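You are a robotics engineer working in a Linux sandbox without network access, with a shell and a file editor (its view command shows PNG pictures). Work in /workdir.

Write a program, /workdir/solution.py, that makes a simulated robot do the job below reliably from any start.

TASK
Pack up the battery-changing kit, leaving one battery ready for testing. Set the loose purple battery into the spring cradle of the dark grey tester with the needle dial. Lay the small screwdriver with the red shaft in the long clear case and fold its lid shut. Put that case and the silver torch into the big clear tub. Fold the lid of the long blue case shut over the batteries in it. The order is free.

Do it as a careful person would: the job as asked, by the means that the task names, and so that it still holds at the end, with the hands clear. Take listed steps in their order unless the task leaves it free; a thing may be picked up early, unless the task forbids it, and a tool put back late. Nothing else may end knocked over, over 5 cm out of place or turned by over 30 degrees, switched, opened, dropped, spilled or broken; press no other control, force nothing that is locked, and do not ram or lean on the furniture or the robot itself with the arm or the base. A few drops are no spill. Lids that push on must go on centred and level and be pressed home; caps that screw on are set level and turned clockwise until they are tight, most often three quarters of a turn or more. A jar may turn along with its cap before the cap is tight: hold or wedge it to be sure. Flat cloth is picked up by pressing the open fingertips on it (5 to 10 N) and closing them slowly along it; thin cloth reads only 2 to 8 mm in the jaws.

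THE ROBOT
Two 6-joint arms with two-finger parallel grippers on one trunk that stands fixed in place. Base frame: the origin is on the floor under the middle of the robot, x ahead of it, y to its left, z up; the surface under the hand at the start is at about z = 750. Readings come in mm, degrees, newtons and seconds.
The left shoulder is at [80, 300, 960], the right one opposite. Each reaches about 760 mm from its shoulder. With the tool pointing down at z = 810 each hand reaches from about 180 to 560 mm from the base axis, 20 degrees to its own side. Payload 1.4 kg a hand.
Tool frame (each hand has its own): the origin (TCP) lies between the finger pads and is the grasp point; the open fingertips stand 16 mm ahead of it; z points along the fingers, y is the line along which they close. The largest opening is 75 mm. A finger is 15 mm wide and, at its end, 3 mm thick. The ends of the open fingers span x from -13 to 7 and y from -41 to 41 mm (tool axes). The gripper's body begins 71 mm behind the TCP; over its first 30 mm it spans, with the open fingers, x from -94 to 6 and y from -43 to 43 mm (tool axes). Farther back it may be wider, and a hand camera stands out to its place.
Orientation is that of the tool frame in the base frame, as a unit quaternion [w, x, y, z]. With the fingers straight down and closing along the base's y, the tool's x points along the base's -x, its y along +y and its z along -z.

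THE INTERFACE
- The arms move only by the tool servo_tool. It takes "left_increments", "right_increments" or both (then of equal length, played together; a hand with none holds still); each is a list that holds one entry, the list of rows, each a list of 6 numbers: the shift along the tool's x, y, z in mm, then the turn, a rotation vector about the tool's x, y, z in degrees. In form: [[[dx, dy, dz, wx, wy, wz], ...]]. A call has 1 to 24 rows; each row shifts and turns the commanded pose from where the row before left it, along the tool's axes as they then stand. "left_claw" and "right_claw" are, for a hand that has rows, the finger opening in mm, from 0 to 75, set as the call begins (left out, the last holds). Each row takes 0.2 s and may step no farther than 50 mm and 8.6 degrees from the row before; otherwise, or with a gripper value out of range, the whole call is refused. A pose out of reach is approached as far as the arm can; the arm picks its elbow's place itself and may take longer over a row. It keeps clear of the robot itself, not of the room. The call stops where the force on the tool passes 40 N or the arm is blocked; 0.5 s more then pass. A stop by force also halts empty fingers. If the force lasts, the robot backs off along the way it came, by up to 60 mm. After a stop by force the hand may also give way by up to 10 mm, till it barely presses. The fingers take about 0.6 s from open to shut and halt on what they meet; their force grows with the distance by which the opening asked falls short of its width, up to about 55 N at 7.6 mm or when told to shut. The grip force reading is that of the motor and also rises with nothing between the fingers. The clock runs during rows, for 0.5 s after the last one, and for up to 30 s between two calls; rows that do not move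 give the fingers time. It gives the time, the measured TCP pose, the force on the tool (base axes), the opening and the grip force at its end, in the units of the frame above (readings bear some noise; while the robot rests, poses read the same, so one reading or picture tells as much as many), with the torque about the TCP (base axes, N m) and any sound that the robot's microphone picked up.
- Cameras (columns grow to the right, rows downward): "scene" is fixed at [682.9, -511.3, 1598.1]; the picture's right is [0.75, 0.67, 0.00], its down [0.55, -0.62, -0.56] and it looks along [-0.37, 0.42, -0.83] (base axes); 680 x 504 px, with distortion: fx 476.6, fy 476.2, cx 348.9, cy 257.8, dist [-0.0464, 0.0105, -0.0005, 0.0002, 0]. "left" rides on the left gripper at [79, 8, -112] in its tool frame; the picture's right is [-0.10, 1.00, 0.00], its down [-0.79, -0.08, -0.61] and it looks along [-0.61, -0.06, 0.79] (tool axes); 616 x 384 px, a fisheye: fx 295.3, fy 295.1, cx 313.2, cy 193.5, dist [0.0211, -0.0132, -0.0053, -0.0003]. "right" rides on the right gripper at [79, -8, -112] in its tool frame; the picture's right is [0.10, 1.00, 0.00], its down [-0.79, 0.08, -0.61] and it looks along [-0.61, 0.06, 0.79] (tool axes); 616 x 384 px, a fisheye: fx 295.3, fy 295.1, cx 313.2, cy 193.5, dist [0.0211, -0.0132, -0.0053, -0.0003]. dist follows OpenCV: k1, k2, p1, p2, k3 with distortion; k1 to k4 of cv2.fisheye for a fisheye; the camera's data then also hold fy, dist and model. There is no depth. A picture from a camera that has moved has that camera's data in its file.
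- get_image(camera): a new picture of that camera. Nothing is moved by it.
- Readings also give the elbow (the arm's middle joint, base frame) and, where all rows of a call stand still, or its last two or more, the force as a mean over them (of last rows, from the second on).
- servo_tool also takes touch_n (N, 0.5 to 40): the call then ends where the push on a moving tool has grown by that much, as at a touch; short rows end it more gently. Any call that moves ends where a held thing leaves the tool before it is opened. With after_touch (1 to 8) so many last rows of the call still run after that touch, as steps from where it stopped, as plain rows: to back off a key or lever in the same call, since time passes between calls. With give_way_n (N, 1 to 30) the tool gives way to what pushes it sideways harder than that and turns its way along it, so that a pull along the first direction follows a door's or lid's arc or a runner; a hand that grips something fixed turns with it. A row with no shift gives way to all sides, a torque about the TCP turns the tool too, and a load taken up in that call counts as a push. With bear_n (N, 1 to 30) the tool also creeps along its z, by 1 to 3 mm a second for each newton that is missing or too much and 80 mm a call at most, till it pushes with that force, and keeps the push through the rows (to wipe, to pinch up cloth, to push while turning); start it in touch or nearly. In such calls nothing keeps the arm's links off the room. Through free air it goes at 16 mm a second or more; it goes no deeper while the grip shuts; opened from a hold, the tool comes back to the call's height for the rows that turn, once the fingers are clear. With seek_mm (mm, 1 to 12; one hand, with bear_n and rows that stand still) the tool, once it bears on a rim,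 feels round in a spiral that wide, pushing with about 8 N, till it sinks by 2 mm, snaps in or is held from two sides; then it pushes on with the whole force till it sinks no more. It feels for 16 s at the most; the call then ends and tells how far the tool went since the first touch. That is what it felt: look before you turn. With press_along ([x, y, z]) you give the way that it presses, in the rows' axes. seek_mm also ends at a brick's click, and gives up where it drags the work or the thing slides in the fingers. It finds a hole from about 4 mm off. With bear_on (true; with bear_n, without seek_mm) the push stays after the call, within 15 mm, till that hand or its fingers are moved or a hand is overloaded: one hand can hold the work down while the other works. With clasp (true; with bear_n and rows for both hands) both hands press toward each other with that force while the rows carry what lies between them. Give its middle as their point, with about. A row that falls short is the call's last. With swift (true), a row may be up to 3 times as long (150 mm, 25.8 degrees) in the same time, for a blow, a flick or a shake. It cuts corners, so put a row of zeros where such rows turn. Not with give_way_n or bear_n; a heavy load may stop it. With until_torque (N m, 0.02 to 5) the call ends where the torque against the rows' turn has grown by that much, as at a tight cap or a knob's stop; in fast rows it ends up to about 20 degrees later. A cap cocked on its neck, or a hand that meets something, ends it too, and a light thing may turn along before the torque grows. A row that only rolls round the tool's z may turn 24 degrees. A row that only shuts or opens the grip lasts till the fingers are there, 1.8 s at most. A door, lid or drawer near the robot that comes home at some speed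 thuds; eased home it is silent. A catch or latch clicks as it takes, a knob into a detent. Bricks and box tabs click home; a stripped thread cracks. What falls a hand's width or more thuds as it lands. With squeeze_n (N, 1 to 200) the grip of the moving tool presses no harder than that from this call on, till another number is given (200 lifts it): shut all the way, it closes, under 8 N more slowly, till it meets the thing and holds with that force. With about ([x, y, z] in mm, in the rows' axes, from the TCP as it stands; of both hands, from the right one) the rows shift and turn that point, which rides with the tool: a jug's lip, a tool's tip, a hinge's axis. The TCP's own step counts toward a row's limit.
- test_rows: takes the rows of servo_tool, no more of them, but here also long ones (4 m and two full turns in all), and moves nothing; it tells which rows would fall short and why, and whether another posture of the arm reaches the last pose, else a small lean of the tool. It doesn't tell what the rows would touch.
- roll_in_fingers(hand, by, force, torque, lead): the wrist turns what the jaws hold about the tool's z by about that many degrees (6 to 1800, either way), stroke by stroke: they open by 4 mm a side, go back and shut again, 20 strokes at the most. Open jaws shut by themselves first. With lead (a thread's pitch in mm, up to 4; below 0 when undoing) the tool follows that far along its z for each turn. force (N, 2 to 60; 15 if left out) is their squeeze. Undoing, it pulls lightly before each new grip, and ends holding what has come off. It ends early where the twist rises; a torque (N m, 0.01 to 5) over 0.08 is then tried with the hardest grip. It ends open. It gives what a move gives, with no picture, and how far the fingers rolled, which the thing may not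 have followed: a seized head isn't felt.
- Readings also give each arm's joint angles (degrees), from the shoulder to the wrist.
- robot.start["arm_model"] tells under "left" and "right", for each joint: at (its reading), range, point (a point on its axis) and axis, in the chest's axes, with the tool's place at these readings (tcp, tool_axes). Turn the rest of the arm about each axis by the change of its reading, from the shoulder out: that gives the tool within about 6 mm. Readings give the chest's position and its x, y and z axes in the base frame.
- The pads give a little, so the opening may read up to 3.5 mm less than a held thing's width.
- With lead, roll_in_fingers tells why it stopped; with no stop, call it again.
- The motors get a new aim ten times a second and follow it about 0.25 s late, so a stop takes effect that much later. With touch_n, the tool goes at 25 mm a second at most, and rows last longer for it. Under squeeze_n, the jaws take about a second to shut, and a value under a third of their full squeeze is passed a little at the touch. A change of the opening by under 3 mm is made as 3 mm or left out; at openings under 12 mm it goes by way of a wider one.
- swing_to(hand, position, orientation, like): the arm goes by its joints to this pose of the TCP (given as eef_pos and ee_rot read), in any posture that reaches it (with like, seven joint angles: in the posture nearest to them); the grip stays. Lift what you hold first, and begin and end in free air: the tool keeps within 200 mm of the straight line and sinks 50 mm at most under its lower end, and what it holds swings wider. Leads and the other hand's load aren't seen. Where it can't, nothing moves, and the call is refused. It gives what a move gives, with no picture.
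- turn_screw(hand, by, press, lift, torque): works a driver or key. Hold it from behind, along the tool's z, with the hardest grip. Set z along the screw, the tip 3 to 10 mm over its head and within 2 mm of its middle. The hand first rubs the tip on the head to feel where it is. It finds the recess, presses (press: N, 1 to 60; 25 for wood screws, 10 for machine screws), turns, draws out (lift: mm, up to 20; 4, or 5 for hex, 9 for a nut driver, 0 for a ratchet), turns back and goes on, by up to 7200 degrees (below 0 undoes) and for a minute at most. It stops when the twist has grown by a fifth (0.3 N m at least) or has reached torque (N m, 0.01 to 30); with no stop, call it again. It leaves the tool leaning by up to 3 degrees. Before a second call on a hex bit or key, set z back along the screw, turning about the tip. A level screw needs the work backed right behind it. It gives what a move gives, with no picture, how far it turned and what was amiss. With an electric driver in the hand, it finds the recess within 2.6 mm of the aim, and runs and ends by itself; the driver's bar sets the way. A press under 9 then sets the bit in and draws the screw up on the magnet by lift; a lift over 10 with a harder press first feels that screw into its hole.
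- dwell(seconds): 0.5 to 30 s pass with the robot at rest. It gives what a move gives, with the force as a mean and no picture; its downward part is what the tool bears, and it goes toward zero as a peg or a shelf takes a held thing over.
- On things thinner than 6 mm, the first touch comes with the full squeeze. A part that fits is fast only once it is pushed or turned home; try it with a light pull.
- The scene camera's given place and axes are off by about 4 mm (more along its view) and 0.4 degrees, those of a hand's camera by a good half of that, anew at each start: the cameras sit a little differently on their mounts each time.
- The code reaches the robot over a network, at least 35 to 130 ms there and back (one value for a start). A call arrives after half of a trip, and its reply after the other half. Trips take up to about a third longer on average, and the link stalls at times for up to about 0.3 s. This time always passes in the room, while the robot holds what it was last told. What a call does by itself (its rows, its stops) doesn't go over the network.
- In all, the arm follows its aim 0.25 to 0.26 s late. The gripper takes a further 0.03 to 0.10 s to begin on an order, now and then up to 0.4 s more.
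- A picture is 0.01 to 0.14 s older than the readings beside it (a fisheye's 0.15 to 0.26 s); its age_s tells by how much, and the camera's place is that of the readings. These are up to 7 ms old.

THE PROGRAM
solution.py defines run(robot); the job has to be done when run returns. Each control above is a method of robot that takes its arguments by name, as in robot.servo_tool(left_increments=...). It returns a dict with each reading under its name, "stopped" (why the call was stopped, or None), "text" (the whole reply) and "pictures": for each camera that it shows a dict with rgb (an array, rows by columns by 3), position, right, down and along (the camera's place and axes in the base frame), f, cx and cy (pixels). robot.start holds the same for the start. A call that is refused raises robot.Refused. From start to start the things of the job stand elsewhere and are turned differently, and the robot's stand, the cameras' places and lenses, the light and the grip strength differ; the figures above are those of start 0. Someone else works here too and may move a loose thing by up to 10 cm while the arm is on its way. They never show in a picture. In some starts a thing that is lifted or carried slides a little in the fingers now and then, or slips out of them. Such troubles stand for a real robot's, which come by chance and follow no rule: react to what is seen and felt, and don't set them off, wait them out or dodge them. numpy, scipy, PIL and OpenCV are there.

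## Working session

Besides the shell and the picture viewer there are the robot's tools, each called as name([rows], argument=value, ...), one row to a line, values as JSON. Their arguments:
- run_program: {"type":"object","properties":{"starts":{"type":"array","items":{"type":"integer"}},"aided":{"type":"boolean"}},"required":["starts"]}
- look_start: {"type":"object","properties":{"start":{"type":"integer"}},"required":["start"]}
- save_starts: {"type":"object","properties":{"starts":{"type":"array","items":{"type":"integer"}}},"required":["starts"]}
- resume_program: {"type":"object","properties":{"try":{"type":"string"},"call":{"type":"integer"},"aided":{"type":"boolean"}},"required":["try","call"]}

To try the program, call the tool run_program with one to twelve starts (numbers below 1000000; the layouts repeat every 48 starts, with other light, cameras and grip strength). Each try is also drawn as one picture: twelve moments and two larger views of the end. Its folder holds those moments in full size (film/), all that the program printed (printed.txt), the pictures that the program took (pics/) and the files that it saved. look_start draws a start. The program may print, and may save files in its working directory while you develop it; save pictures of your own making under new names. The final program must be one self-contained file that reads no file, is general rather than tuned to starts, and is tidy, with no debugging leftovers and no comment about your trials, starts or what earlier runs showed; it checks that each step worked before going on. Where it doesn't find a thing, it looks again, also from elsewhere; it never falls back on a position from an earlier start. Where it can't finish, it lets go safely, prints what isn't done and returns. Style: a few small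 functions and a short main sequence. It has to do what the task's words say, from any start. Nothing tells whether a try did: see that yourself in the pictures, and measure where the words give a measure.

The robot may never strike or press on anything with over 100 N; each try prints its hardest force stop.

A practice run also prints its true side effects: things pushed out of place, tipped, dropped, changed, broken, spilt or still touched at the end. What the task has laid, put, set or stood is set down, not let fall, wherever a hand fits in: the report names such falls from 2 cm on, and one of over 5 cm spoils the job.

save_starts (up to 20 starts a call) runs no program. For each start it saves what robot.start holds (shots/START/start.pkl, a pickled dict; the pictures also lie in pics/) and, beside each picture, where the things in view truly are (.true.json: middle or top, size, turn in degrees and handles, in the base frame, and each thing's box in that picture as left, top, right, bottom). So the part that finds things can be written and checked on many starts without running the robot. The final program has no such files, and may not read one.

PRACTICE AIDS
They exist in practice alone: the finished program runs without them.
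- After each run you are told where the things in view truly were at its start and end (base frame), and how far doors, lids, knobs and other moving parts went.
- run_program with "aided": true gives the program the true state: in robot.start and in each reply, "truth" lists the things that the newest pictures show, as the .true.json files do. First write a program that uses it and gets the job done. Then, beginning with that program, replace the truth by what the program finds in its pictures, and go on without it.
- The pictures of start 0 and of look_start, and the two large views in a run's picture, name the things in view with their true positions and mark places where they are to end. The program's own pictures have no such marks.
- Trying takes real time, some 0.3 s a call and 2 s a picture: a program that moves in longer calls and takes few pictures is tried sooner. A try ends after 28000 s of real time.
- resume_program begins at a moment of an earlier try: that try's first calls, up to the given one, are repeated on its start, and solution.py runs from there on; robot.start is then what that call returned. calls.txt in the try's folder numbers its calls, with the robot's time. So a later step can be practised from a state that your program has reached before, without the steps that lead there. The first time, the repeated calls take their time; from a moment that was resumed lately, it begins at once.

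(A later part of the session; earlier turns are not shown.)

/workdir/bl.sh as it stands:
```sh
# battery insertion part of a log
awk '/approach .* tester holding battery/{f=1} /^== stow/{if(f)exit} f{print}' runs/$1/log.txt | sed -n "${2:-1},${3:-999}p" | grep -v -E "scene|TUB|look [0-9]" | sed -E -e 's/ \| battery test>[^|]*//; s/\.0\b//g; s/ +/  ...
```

run_program(starts=[52,90,56,68,91,53], aided=true)

```text
start 52: the program ran to its end; ended at 368 s after 245 calls; force stops 0; side effects: none; picture: runs/041_start52/film.png
truly, at the start (base frame, mm): doubtful battery middle [709.0, 162.0, 757.0], turned 178.0 degrees; tester cradle top [654.0, -13.0, 760.0], turned -90.0 degrees; small screwdriver middle [401.0, -96.0, 757.0], turned 129.0 degrees; clear case top [431.0, 119.0, 754.0], turned -68.0 degrees; clear case lid middle [471.0, 135.0, 804.0], turned to 95.0 degrees (shut 0.0, open 95.0); clear case middle [431.0, 119.0, 759.0], turned -68.0 degrees; clear plastic tub middle [642.0, -234.0, 808.0], turned 0.0 degrees; torch middle [410.0, -276.0, 772.0], turned 98.0 degrees; blue case lid middle [533.0, -500.0, 808.0], turned to 90.0 degrees (shut 0.0, open 95.0); new battery middle [470.0, -434.0, 761.0], turned -88.0 degrees; new battery middle [486.0, -436.0, 761.0], turned -91.0 degrees; new battery middle [503.0, -442.0, 761.0], turned 94.0 degrees; blue case middle [490.0, -500.0, 760.0], turned -90.0 degrees; remote control middle [662.0, 540.0, 763.0], turned -86.0 degrees; notebook middle [680.0, -530.0, 756.0], turned -6.0 degrees; forward button middle [695.0, 551.0, 777.0], slid to -0.0 (shut 0.0, open 2.0)
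truly, at the end (base frame, mm): doubtful battery middle [660.0, -21.0, 767.0], turned -90.0 degrees; tester cradle top [659.0, -21.0, 760.0], turned -89.0 degrees; small screwdriver middle [635.0, -219.0, 766.0], turned 89.0 degrees; clear case top [659.0, -234.0, 760.0], turned 89.0 degrees; clear case lid middle [658.0, -234.0, 781.0], turned to -0.0 degrees (shut 0.0, open 95.0); clear case middle [658.0, -234.0, 766.0], turned 89.0 degrees; clear plastic tub middle [642.0, -234.0, 808.0], turned 0.0 degrees; torch middle [597.0, -216.0, 776.0], turned -90.0 degrees; blue case lid middle [489.0, -500.0, 775.0], turned to -0.0 degrees (shut 0.0, open 95.0); blue case middle [490.0, -500.0, 760.0], turned -90.0 degrees; new battery middle [470.0, -434.0, 761.0], turned -88.0 degrees; new battery middle [486.0, -436.0, 761.0], turned -91.0 degrees; new battery middle [503.0, -442.0, 761.0], turned 94.0 degrees
truly, parts that move: clear case lid turns from 0 (shut) to 95 (open) degrees: 95 at the start, -0 to 95.3 on the way, -0 at the end; blue case lid turns from 0 (shut) to 95 (open) degrees: 90 at the start, -0 to 90 on the way, -0 at the end; forward button slides from 0 (shut) to 2 (open) mm: -0 at the start, -0 to -0 on the way, -0 at the end; test button slides from 0 (shut) to 3 (open) mm: -0 at the start, -0 to -0 on the way, -0 at the end; reverse button slides from 0 (shut) to 2 (open) mm: -0 at the start, -0 to -0 on the way, -0 at the end; tester cradle spring slides from 0 (shut) to 6 (open) mm: -0 at the start, -0 to 3.5 on the way, 2.8 at the end; tester needle turns from -50 (shut) to 50 (open) degrees: -50 at the start, -50 to -50 on the way, -50 at the end; pink case lid turns from 0 (shut) to 95 (open) degrees: -0 at the start, -0 to -0 on the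 way, -0 at the end

start 90: the program ran to its end; ended at 334 s after 236 calls; force stops 0; side effects: none; picture: runs/041_start90/film.png
truly, at the start (base frame, mm): doubtful battery middle [694.0, 57.0, 757.0], turned -45.0 degrees; tester cradle top [654.0, -45.0, 760.0], turned -90.0 degrees; small screwdriver middle [320.0, -86.0, 757.0], turned -115.0 degrees; clear case top [544.0, 68.0, 754.0], turned 69.0 degrees; clear case lid middle [504.0, 83.0, 804.0], turned to 95.0 degrees (shut 0.0, open 95.0); clear case middle [544.0, 68.0, 759.0], turned 69.0 degrees; clear plastic tub middle [598.0, -238.0, 808.0], turned 1.0 degrees; torch middle [321.0, -425.0, 772.0], turned 100.0 degrees; blue case lid middle [533.0, -532.0, 808.0], turned to 90.0 degrees (shut 0.0, open 95.0); new battery middle [470.0, -466.0, 761.0], turned -88.0 degrees; new battery middle [486.0, -468.0, 761.0], turned -91.0 degrees; new battery middle [503.0, -474.0, 761.0], turned 94.0 degrees; blue case middle [490.0, -532.0, 760.0], turned -90.0 degrees; remote control middle [662.0, 540.0, 763.0], turned -86.0 degrees; notebook middle [680.0, -530.0, 756.0], turned -6.0 degrees; reverse button middle [696.0, 534.0, 777.0], slid to -0.0 (shut 0.0, open 2.0)
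truly, at the end (base frame, mm): doubtful battery middle [663.0, -47.0, 767.0], turned -91.0 degrees; tester cradle top [662.0, -47.0, 760.0], turned -90.0 degrees; small screwdriver middle [588.0, -240.0, 765.0], turned -89.0 degrees; clear case top [611.0, -238.0, 759.0], turned 91.0 degrees; clear case lid middle [612.0, -238.0, 779.0], turned to -0.0 degrees (shut 0.0, open 95.0); clear case middle [611.0, -238.0, 765.0], turned 91.0 degrees; clear plastic tub middle [598.0, -238.0, 808.0], turned 1.0 degrees; torch middle [541.0, -223.0, 776.0], turned 90.0 degrees; blue case lid middle [489.0, -532.0, 775.0], turned to -0.0 degrees (shut 0.0, open 95.0); new battery middle [470.0, -466.0, 761.0], turned -88.0 degrees; blue case middle [490.0, -532.0, 760.0], turned -90.0 degrees; new battery middle [486.0, -468.0, 761.0], turned -91.0 degrees; new battery middle [503.0, -474.0, 761.0], turned 94.0 degrees
truly, parts that move: clear case lid turns from 0 (shut) to 95 (open) degrees: 95 at the start, -0 to 95 on the way, -0 at the end; blue case lid turns from 0 (shut) to 95 (open) degrees: 90 at the start, -0 to 90 on the way, -0 at the end; reverse button slides from 0 (shut) to 2 (open) mm: -0 at the start, -0 to -0 on the way, -0 at the end; test button slides from 0 (shut) to 3 (open) mm: -0 at the start, -0 to -0 on the way, -0 at the end; forward button slides from 0 (shut) to 2 (open) mm: -0 at the start, -0 to -0 on the way, -0 at the end; tester cradle spring slides from 0 (shut) to 6 (open) mm: -0 at the start, -0 to 3.6 on the way, 2.8 at the end; tester needle turns from -50 (shut) to 50 (open) degrees: -50 at the start, -50 to -50 on the way, -50 at the end

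start 56: the program ran to its end; ended at 450 s after 328 calls; force stops 0; side effects: none; picture: runs/041_start56/film.png
truly, at the start (base frame, mm): doubtful battery middle [607.0, 369.0, 757.0], turned -88.0 degrees; tester cradle top [554.0, 148.0, 760.0], turned -90.0 degrees; small screwdriver middle [354.0, 98.0, 757.0], turned 175.0 degrees; clear case top [395.0, 238.0, 754.0], turned 95.0 degrees; clear case lid middle [352.0, 235.0, 804.0], turned to 95.0 degrees (shut 0.0, open 95.0); clear case middle [395.0, 238.0, 759.0], turned 95.0 degrees; clear plastic tub middle [430.0, -69.0, 808.0], turned -90.0 degrees; torch middle [228.0, -56.0, 772.0], turned 73.0 degrees; blue case lid middle [433.0, -339.0, 808.0], turned to 90.0 degrees (shut 0.0, open 95.0); new battery middle [403.0, -281.0, 761.0], turned 94.0 degrees; new battery middle [386.0, -275.0, 761.0], turned -91.0 degrees; new battery middle [370.0, -273.0, 761.0], turned -88.0 degrees; blue case middle [390.0, -339.0, 760.0], turned -90.0 degrees; notebook middle [580.0, -480.0, 756.0], turned -6.0 degrees; remote control middle [562.0, 590.0, 763.0], turned -86.0 degrees; plush bee middle [667.0, 467.0, 778.0]
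truly, at the end (base frame, mm): doubtful battery middle [550.0, 136.0, 767.0], turned -88.0 degrees; tester cradle top [550.0, 136.0, 760.0], turned -87.0 degrees; small screwdriver middle [429.0, -62.0, 765.0], turned 1.0 degrees; clear case top [430.0, -83.0, 759.0], turned 1.0 degrees; clear case lid middle [430.0, -83.0, 780.0], turned to -0.0 degrees (shut 0.0, open 95.0); clear case middle [430.0, -83.0, 765.0], turned 1.0 degrees; clear plastic tub middle [430.0, -69.0, 808.0], turned -90.0 degrees; torch middle [430.0, -3.0, 776.0], turned 0.0 degrees; blue case lid middle [389.0, -339.0, 775.0], turned to -0.0 degrees (shut 0.0, open 95.0); blue case middle [390.0, -339.0, 760.0], turned -90.0 degrees; yellow duster middle [473.0, -742.0, 751.0], its own corners [[363.0, -649.0, 751.0], [378.0, -846.0, 752.0], [576.0, -831.0, 752.0], [561.0, -635.0, 752.0]], 100% lying open; new battery middle [370.0, -273.0, 761.0], turned -88.0 degrees; new battery middle [386.0, -275.0, 761.0], turned -91.0 degrees; new battery middle [403.0, -281.0, 761.0], turned 94.0 degrees; remote control middle [562.0, 590.0, 763.0], turned -86.0 degrees; notebook middle [580.0, -480.0, 756.0], turned -6.0 degrees
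truly, parts that move: clear case lid turns from 0 (shut) to 95 (open) degrees: 95 at the start, -0 to 95 on the way, -0 at the end; blue case lid turns from 0 (shut) to 95 (open) degrees: 90 at the start, -0 to 90 on the way, -0 at the end; test button slides from 0 (shut) to 3 (open) mm: -0 at the start, -0 to -0 on the way, -0 at the end; tester cradle spring slides from 0 (shut) to 6 (open) mm: -0 at the start, -0 to 3.5 on the way, 2.8 at the end; reverse button slides from 0 (shut) to 2 (open) mm: -0 at the start, -0 to -0 on the way, -0 at the end; forward button slides from 0 (shut) to 2 (open) mm: -0 at the start, -0 to -0 on the way, -0 at the end; tester needle turns from -50 (shut) to 50 (open) degrees: -50 at the start, -50 to -50 on the way, -50 at the end; pink case lid turns from 0 (shut) to 95 (open) degrees: -0 at the start, -0 to -0 on the way, -0 at the end
load_battery: the battery does not sit in the cradle

start 68: the program ran to its end; ended at 368 s after 258 calls; force stops 0; side effects: none; picture: runs/041_start68/film.png
truly, at the start (base frame, mm): doubtful battery middle [698.0, 322.0, 757.0], turned 108.0 degrees; tester cradle top [654.0, 181.0, 760.0], turned -90.0 degrees; small screwdriver middle [323.0, 254.0, 757.0], turned -86.0 degrees; clear case top [496.0, 245.0, 754.0], turned 32.0 degrees; clear case lid middle [473.0, 281.0, 804.0], turned to 95.0 degrees (shut 0.0, open 95.0); clear case middle [496.0, 245.0, 759.0], turned 32.0 degrees; clear plastic tub middle [622.0, -41.0, 808.0], turned -176.0 degrees; torch middle [331.0, -112.0, 772.0], turned 93.0 degrees; blue case lid middle [533.0, -306.0, 808.0], turned to 90.0 degrees (shut 0.0, open 95.0); new battery middle [470.0, -240.0, 761.0], turned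 -88.0 degrees; blue case middle [490.0, -306.0, 760.0], turned -90.0 degrees; new battery middle [486.0, -242.0, 761.0], turned -91.0 degrees; new battery middle [503.0, -248.0, 761.0], turned 94.0 degrees; test button middle [678.0, 184.0, 773.0], slid to -0.0 (shut 0.0, open 3.0); battery tester middle [690.0, 184.0, 764.0], turned -90.0 degrees; notebook middle [680.0, -530.0, 756.0], turned -6.0 degrees
truly, at the end (base frame, mm): doubtful battery middle [662.0, 174.0, 767.0], turned -89.0 degrees; tester cradle top [661.0, 174.0, 760.0], turned -89.0 degrees; small screwdriver middle [621.0, -9.0, 766.0], turned 94.0 degrees; clear case top [648.0, -39.0, 764.0], turned 94.0 degrees; clear case lid middle [645.0, -39.0, 784.0], turned to -0.0 degrees (shut 0.0, open 95.0); clear case middle [647.0, -39.0, 769.0], turned 94.0 degrees; clear plastic tub middle [622.0, -41.0, 808.0], turned -176.0 degrees; torch middle [577.0, -30.0, 776.0], turned -85.0 degrees; blue case lid middle [489.0, -306.0, 775.0], turned to -0.0 degrees (shut 0.0, open 95.0)
truly, parts that move: clear case lid turns from 0 (shut) to 95 (open) degrees: 95 at the start, -0 to 95 on the way, -0 at the end; blue case lid turns from 0 (shut) to 95 (open) degrees: 90 at the start, -0 to 90 on the way, -0 at the end; test button slides from 0 (shut) to 3 (open) mm: -0 at the start, -0 to -0 on the way, -0 at the end; reverse button slides from 0 (shut) to 2 (open) mm: -0 at the start, -0 to -0 on the way, -0 at the end; forward button slides from 0 (shut) to 2 (open) mm: -0 at the start, -0 to -0 on the way, -0 at the end; tester cradle spring slides from 0 (shut) to 6 (open) mm: -0 at the start, -0 to 3.6 on the way, 2.8 at the end; tester needle turns from -50 (shut) to 50 (open) degrees: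 -50 at the start, -50 to -50 on the way, -50 at the end; pink case lid turns from 0 (shut) to 95 (open) degrees: -0 at the start, -0 to -0 on the way, -0 at the end

start 91: the program ran to its end; ended at 272 s after 195 calls; force stops 0; side effects: none; picture: runs/041_start91/film.png
truly, at the start (base frame, mm): doubtful battery middle [584.0, 240.0, 757.0], turned -5.0 degrees; tester cradle top [604.0, 168.0, 760.0], turned -90.0 degrees; small screwdriver middle [417.0, 146.0, 757.0], turned 166.0 degrees; clear case top [401.0, 297.0, 754.0], turned 176.0 degrees; clear case lid middle [398.0, 254.0, 804.0], turned to 95.0 degrees (shut 0.0, open 95.0); clear case middle [401.0, 297.0, 759.0], turned 176.0 degrees; clear plastic tub middle [490.0, -41.0, 808.0], turned 96.0 degrees; torch middle [290.0, -109.0, 772.0], turned -90.0 degrees; blue case lid middle [483.0, -319.0, 808.0], turned to 90.0 degrees (shut 0.0, open 95.0); new battery middle [420.0, -253.0, 761.0], turned -88.0 degrees; new battery middle [436.0, -255.0, 761.0], turned -91.0 degrees; blue case middle [440.0, -319.0, 760.0], turned -90.0 degrees; new battery middle [453.0, -261.0, 761.0], turned 94.0 degrees; test button middle [628.0, 171.0, 773.0], slid to -0.0 (shut 0.0, open 3.0); battery tester middle [640.0, 171.0, 764.0], turned -90.0 degrees; notebook middle [630.0, -480.0, 756.0], turned -6.0 degrees
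truly, at the end (base frame, mm): doubtful battery middle [604.0, 157.0, 767.0], turned -87.0 degrees; tester cradle top [604.0, 157.0, 760.0], turned -87.0 degrees; small screwdriver middle [481.0, -38.0, 766.0], turned -174.0 degrees; clear case top [492.0, -60.0, 761.0], turned -173.0 degrees; clear case lid middle [492.0, -58.0, 781.0], turned to -0.0 degrees (shut 0.0, open 95.0); clear case middle [492.0, -60.0, 767.0], turned -173.0 degrees; clear plastic tub middle [490.0, -42.0, 808.0], turned 95.0 degrees; torch middle [482.0, 12.0, 775.0], turned -173.0 degrees; blue case lid middle [439.0, -319.0, 775.0], turned to -0.0 degrees (shut 0.0, open 95.0); yellow duster middle [523.0, -742.0, 751.0], its own corners [[413.0, -649.0, 751.0], [428.0, -846.0, 752.0], [626.0, -831.0, 752.0], [611.0, -635.0, 752.0]], 100% lying open; blue case middle [440.0, -319.0, 760.0], turned -90.0 degrees
truly, parts that move: clear case lid turns from 0 (shut) to 95 (open) degrees: 95 at the start, -0 to 95.4 on the way, -0 at the end; blue case lid turns from 0 (shut) to 95 (open) degrees: 90 at the start, -0 to 90 on the way, -0 at the end; test button slides from 0 (shut) to 3 (open) mm: -0 at the start, -0 to -0 on the way, -0 at the end; tester cradle spring slides from 0 (shut) to 6 (open) mm: -0 at the start, -0 to 3.5 on the way, 2.8 at the end; reverse button slides from 0 (shut) to 2 (open) mm: -0 at the start, -0 to -0 on the way, -0 at the end; forward button slides from 0 (shut) to 2 (open) mm: -0 at the start, -0 to -0 on the way, -0 at the end; tester needle turns from -50 (shut) to 50 (open) degrees: -50 at the start, -50 to -50 on the way, -50 at the end; pink case lid turns from 0 (shut) to 95 (open) degrees: -0 at the start, -0 to -0 on the way, -0 at the end

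start 53: the program ran to its end; ended at 303 s after 213 calls; force stops 0; side effects: none; picture: runs/041_start53/film.png
truly, at the start (base frame, mm): doubtful battery middle [556.0, 414.0, 757.0], turned 77.0 degrees; tester cradle top [654.0, 301.0, 760.0], turned -90.0 degrees; small screwdriver middle [340.0, 357.0, 757.0], turned 75.0 degrees; clear case top [492.0, 329.0, 754.0], turned -175.0 degrees; clear case lid middle [496.0, 286.0, 804.0], turned to 95.0 degrees (shut 0.0, open 95.0); clear case middle [492.0, 329.0, 759.0], turned -175.0 degrees; clear plastic tub middle [612.0, 75.0, 808.0], turned 86.0 degrees; torch middle [329.0, 44.0, 772.0], turned 72.0 degrees; blue case lid middle [533.0, -186.0, 808.0], turned to 90.0 degrees (shut 0.0, open 95.0); blue case middle [490.0, -186.0, 760.0], turned -90.0 degrees; new battery middle [470.0, -120.0, 761.0], turned -88.0 degrees; new battery middle [486.0, -122.0, 761.0], turned -91.0 degrees; new battery middle [503.0, -128.0, 761.0], turned 94.0 degrees; notebook middle [680.0, -430.0, 756.0], turned -6.0 degrees
truly, at the end (base frame, mm): doubtful battery middle [663.0, 298.0, 767.0], turned -86.0 degrees; tester cradle top [662.0, 298.0, 760.0], turned -86.0 degrees; small screwdriver middle [613.0, 72.0, 771.0], turned 86.0 degrees; clear case top [638.0, 74.0, 774.0], turned -94.0 degrees; clear case lid middle [629.0, 74.0, 792.0], turned to -0.0 degrees (shut 0.0, open 95.0); clear case middle [636.0, 74.0, 779.0], turned -94.0 degrees; clear plastic tub middle [612.0, 75.0, 808.0], turned 86.0 degrees; torch middle [568.0, 79.0, 776.0], turned 84.0 degrees; blue case lid middle [489.0, -186.0, 775.0], turned to -0.0 degrees (shut 0.0, open 95.0); yellow duster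 middle [573.0, -692.0, 751.0], its own corners [[463.0, -599.0, 751.0], [478.0, -796.0, 752.0], [676.0, -781.0, 752.0], [661.0, -585.0, 752.0]], 100% lying open
truly, parts that move: clear case lid turns from 0 (shut) to 95 (open) degrees: 95 at the start, -0 to 95 on the way, -0 at the end; blue case lid turns from 0 (shut) to 95 (open) degrees: 90 at the start, -0 to 90 on the way, -0 at the end; tester cradle spring slides from 0 (shut) to 6 (open) mm: -0 at the start, -0 to 3 on the way, 2.8 at the end; test button slides from 0 (shut) to 3 (open) mm: -0 at the start, -0 to -0 on the way, -0 at the end; reverse button slides from 0 (shut) to 2 (open) mm: -0 at the start, -0 to -0 on the way, -0 at the end; forward button slides from 0 (shut) to 2 (open) mm: -0 at the start, -0 to -0 on the way, -0 at the end; tester needle turns from -50 (shut) to 50 (open) degrees: -50 at the start, -50 to -50 on the way, -50 at the end; pink case lid turns from 0 (shut) to 95 (open) degrees: -0 at the start, -0 to -0 on the way, -0 at the end
```

```bash
cd /workdir; W=150 bash bl.sh 041_start56 | grep -E "approach|OFF|PLATE|LET GO|FREE|!!|B>|pressed|T>" | head -70
```

```text
 approach left tester holding battery cost 2.6 goal (542.5 164.5 790.4) x [25.4 96.7 2.2] z [62 -14.5 -77.1]
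 #129 (594.8 396.3 907) F [0.9 -0.9 -1.9] gap 13 26.2 B>603,381,896,-86/16 | inhand [1.9 2.7 -0.8]
 #130 (521.4 168.2 913.4) F [4.7 -1.2 0.5] gap 13 25.9 B>533,154,901,-91/33 | inhand [3.1 3.9 -1.6]
 #131 (519.8 168.8 911) F [0.4 0.7 -0.9] gap 13 25.6 B>531,155,899,-91/33 | inhand [2.6 3.8 -1.1]
 #134 (521.6 171.1 814) F [-0.7 -1.1 1.8] gap 13 25.7 B>533,158,802,-91/33 | inhand [1.9 3.8 -1.5]
 #137 (542.1 165.8 798.1) F [-3.6 1.1 0.8] gap 13 25.6 B>553,153,786,-91/33 | inhand [1.6 3.2 -1.4]
 #138 (542.3 165.7 790.2) F [-0.7 -0.5 1.9] gap 13 25.7 B>553,153,778,-91/34 | inhand [1.4 2.9 -1.4]
 #139 (540.2 159.9 787.7) F [-3.1 2.3 0.5] gap 13 25.6 B>551,147,775,-91/33 | inhand [1.8 2.9 -1.8]
 #141 (540.3 159 788.6) F [3.3 -0.5 -2.7] gap 13 26.1 T>552,147,-90| inhand [1.2 2.1 -2.5]
 #143 (539.8 156.6 790.6) F [4.7 -0.9 -2.2] gap 13 26.6 B>551,144,778,-91/33 | T>552,145,-89| inhand [1.5 3 -2 ]
 PLATE grip (-6.8 -4.7 21) was (-6.8 -4.7 21) TRUE [1 -1 11] yaw -2 span 33
 #145 (539.8 151.9 781.8) F [0.9 0.3 3.9] gap 13 26.1 B>552,137,774,-90/24 | T>553,138,-88 | spr>2.5| inhand [1.2 4.7 -1.4]
 #147 (542 151.6 784.3) F [-0.2 -0.2 0 ] gap 18.9 0.1 B>554,138,773,-87/28 | spr>-0
 LET GO TRUE [0 1 6] yaw 1 span 28
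 FREE True
 OFF [0.2 1.7 10.2] [-0.3 0.8 3.1] TRUE [0 1 6] yaw 1 span 28 drift [-2 -9.7 0 ]
 approach left tester holding None cost 2.9 goal (541.5 139 786.9) x [3.8 -99.9 -0 ] z [32.5 1.2 -94.6]
 #173 (549.1 151.8 791.4) F [-2 -0.1 8.9] gap 9.2 1.7 B>560,140,773,-93/31 | T>556,139,-89 | spr>0.5
 pressed [0.9 0 -8 ] [7 2.9 4.6 1.4 -1.9 -0.3]
 #174 (551.4 150.5 794) F [-0.6 -0.3 0.2] gap 8.8 0.3 B>561,139,773,-96/31 | spr>-0
 OFF [0.1 8.1 10.7] [-1.3 1.4 0.9] TRUE [-0.9 5 5 ] yaw -7 span 31 drift [0.7 -7.1 0 ]
!! load_battery: the battery does not sit in the cradle
 approach left battery holding None cost 16.4 goal (552.3 160.3 786.6) x [29.4 94.5 -14.1] z [41.6 -25.9 -87.1]
 #190 (553 161.6 787.1) F [-1.2 0.2 1.6] gap 24.6 0 B>562,142,772,-98/31 | T>558,142,-90
 pressed [-0 -0 -2] [-2 -0.8 -2.4 -0.3 0.6 0.3]
 #192 (550.1 161.8 781.1) F [1.9 -0.8 1.7] gap 13.2 30.1 B>557,144,773,-96/31 | T>552,144,-89
 #194 (546.1 162 792.6) F [0.1 -1.4 -2.8] gap 13.2 29.9 B>552,144,782,-97/31 | inhand [1.5 4 -5 ]
 FREE True
 approach left None holding battery cost 0.5 goal (492 177.1 766.6) x [16.1 91.1 -37.9] z [-6.6 -37.3 -92.5]
 #196 (539.3 169.6 910.5) F [-3.8 -0.7 -3.8] gap 13.2 29.8 B>546,151,901,-96/31 | inhand [1.8 5 -4.2]
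 #197 (496.4 203 906.3) F [-5.9 -0.9 -1.1] gap 13.2 29.9 B>498,183,899,-101/18 | inhand [2.1 5.2 -2.2]
 #201 (493.4 188.5 796.2) F [-1 -0.1 1.7] gap 13.2 30.5 B>494,170,789,-100/18 | inhand [0.8 3.9 -2.1]
 #202 (492.1 176.9 765.9) F [0.9 0.7 0.6] gap 13.2 29.2 B>493,158,758,-100/19 | inhand [1.1 4.2 -2.9]
 approach left battery holding None cost 0 goal (491.6 181.3 768.6) x [15.1 91.5 -37.5] z [-6.1 -37 -92.7]
 #221 (489 180.8 767.2) F [0.1 -0.9 -0.2] gap 13 29.8 B>488,158,757,-99/20
 approach left tester holding battery cost 6.9 goal (543.8 163.3 791.2) x [23.1 97.3 2.3] z [62.3 -13 -77.1]
 #222 (494.2 205.5 904.8) F [-1.6 -0.2 -3.2] gap 13 29.6 B>494,182,894,-99/20 | inhand [3 3.9 -0.6]
 #223 (523 167.9 917.8) F [4.2 -0.7 0.5] gap 13 29.8 B>535,148,904,-89/30 | inhand [3.2 4.1 -2.7]
 #224 (522 168.4 915.7) F [-1.5 0.2 -0.4] gap 13 29.8 B>533,148,902,-89/30 | inhand [3.6 3.5 -1.9]
 #227 (516.8 171.7 812.8) F [-0.4 -1.2 2.9] gap 13 30.9 B>527,153,799,-89/30 | inhand [1.9 2.8 -1.8]
 #230 (518.9 172.2 813.7) F [3.3 -2.4 -2.7] gap 13 30.9 B>529,153,800,-90/30 | inhand [2.4 2.7 -1.7]
 #231 (520.6 172.8 816) F [0.2 -0.3 -1.6] gap 13 30.6 B>531,154,802,-90/30 | inhand [2 2.6 -2.3]
 #232 (538.9 168.1 796.3) F [-3.4 0.5 0.8] gap 13 31.3 B>549,149,783,-90/30 | inhand [2.1 3.1 -1.5]
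 #233 (540.5 167.6 798.2) F [-1.7 0.8 -2.1] gap 13 30.2 B>551,149,784,-90/30 | inhand [1.9 2.5 -2.5]
 #234 (539.6 168.1 790.2) F [1.1 -0.2 0.7] gap 13 30.5 B>550,149,777,-90/30 | inhand [2.1 3.2 -1.6]
 #235 (538.9 160.6 790) F [-2.8 2.9 0.9] gap 13 30.9 B>549,142,776,-89/30 | T>551,142,-88| inhand [2 2.4 -2 ]
 PLATE grip (-13 -4.7 21.8) was (-13 -4.7 21.8) TRUE [-0.1 -2 9 ] yaw -1 span 30
 #237 (536.8 157 777.2) F [1.1 -0.8 3.3] gap 13 30.3 B>548,136,769,-89/20 | T>549,136,-87 | spr>3.5| inhand [1.6 4.3 -1.8]
 #239 (540.5 157.1 780.8) F [-0.6 0.2 0.6] gap 18.9 0.1 B>550,136,769,-91/21 | T>551,136,-87
 LET GO TRUE [-0.1 -1 2 ] yaw -4 span 21
 #242 (531.6 160.7 794.2) F [2.5 -1.6 -2.3] gap 18.9 0 T>549,136,-87 | spr>3.2
 FREE True
 OFF [0.1 1.1 5.2] [-0.1 -1.5 1.6] TRUE [0 0 2] yaw -4 span 21 drift [-5.5 -11.6 0 ]
 approach left tester holding None cost 2.9 goal (538 137 786.9) x [4.2 -99.9 -0 ] z [32.5 1.4 -94.6]
 #263 (536.3 144.3 783.3) F [-3.4 1.1 8.7] gap 8.4 1.1 B>549,136,767,-88/18
 pressed [0.9 0 -8 ] [-1.4 1.9 -3.5 1.3 0.4 -0.4]
 OFF [-0.1 1 0.3] [-0.1 -0.6 1.7] TRUE [0 0 0] yaw -1 span 18 drift [-5.7 -10.9 0 ]
```

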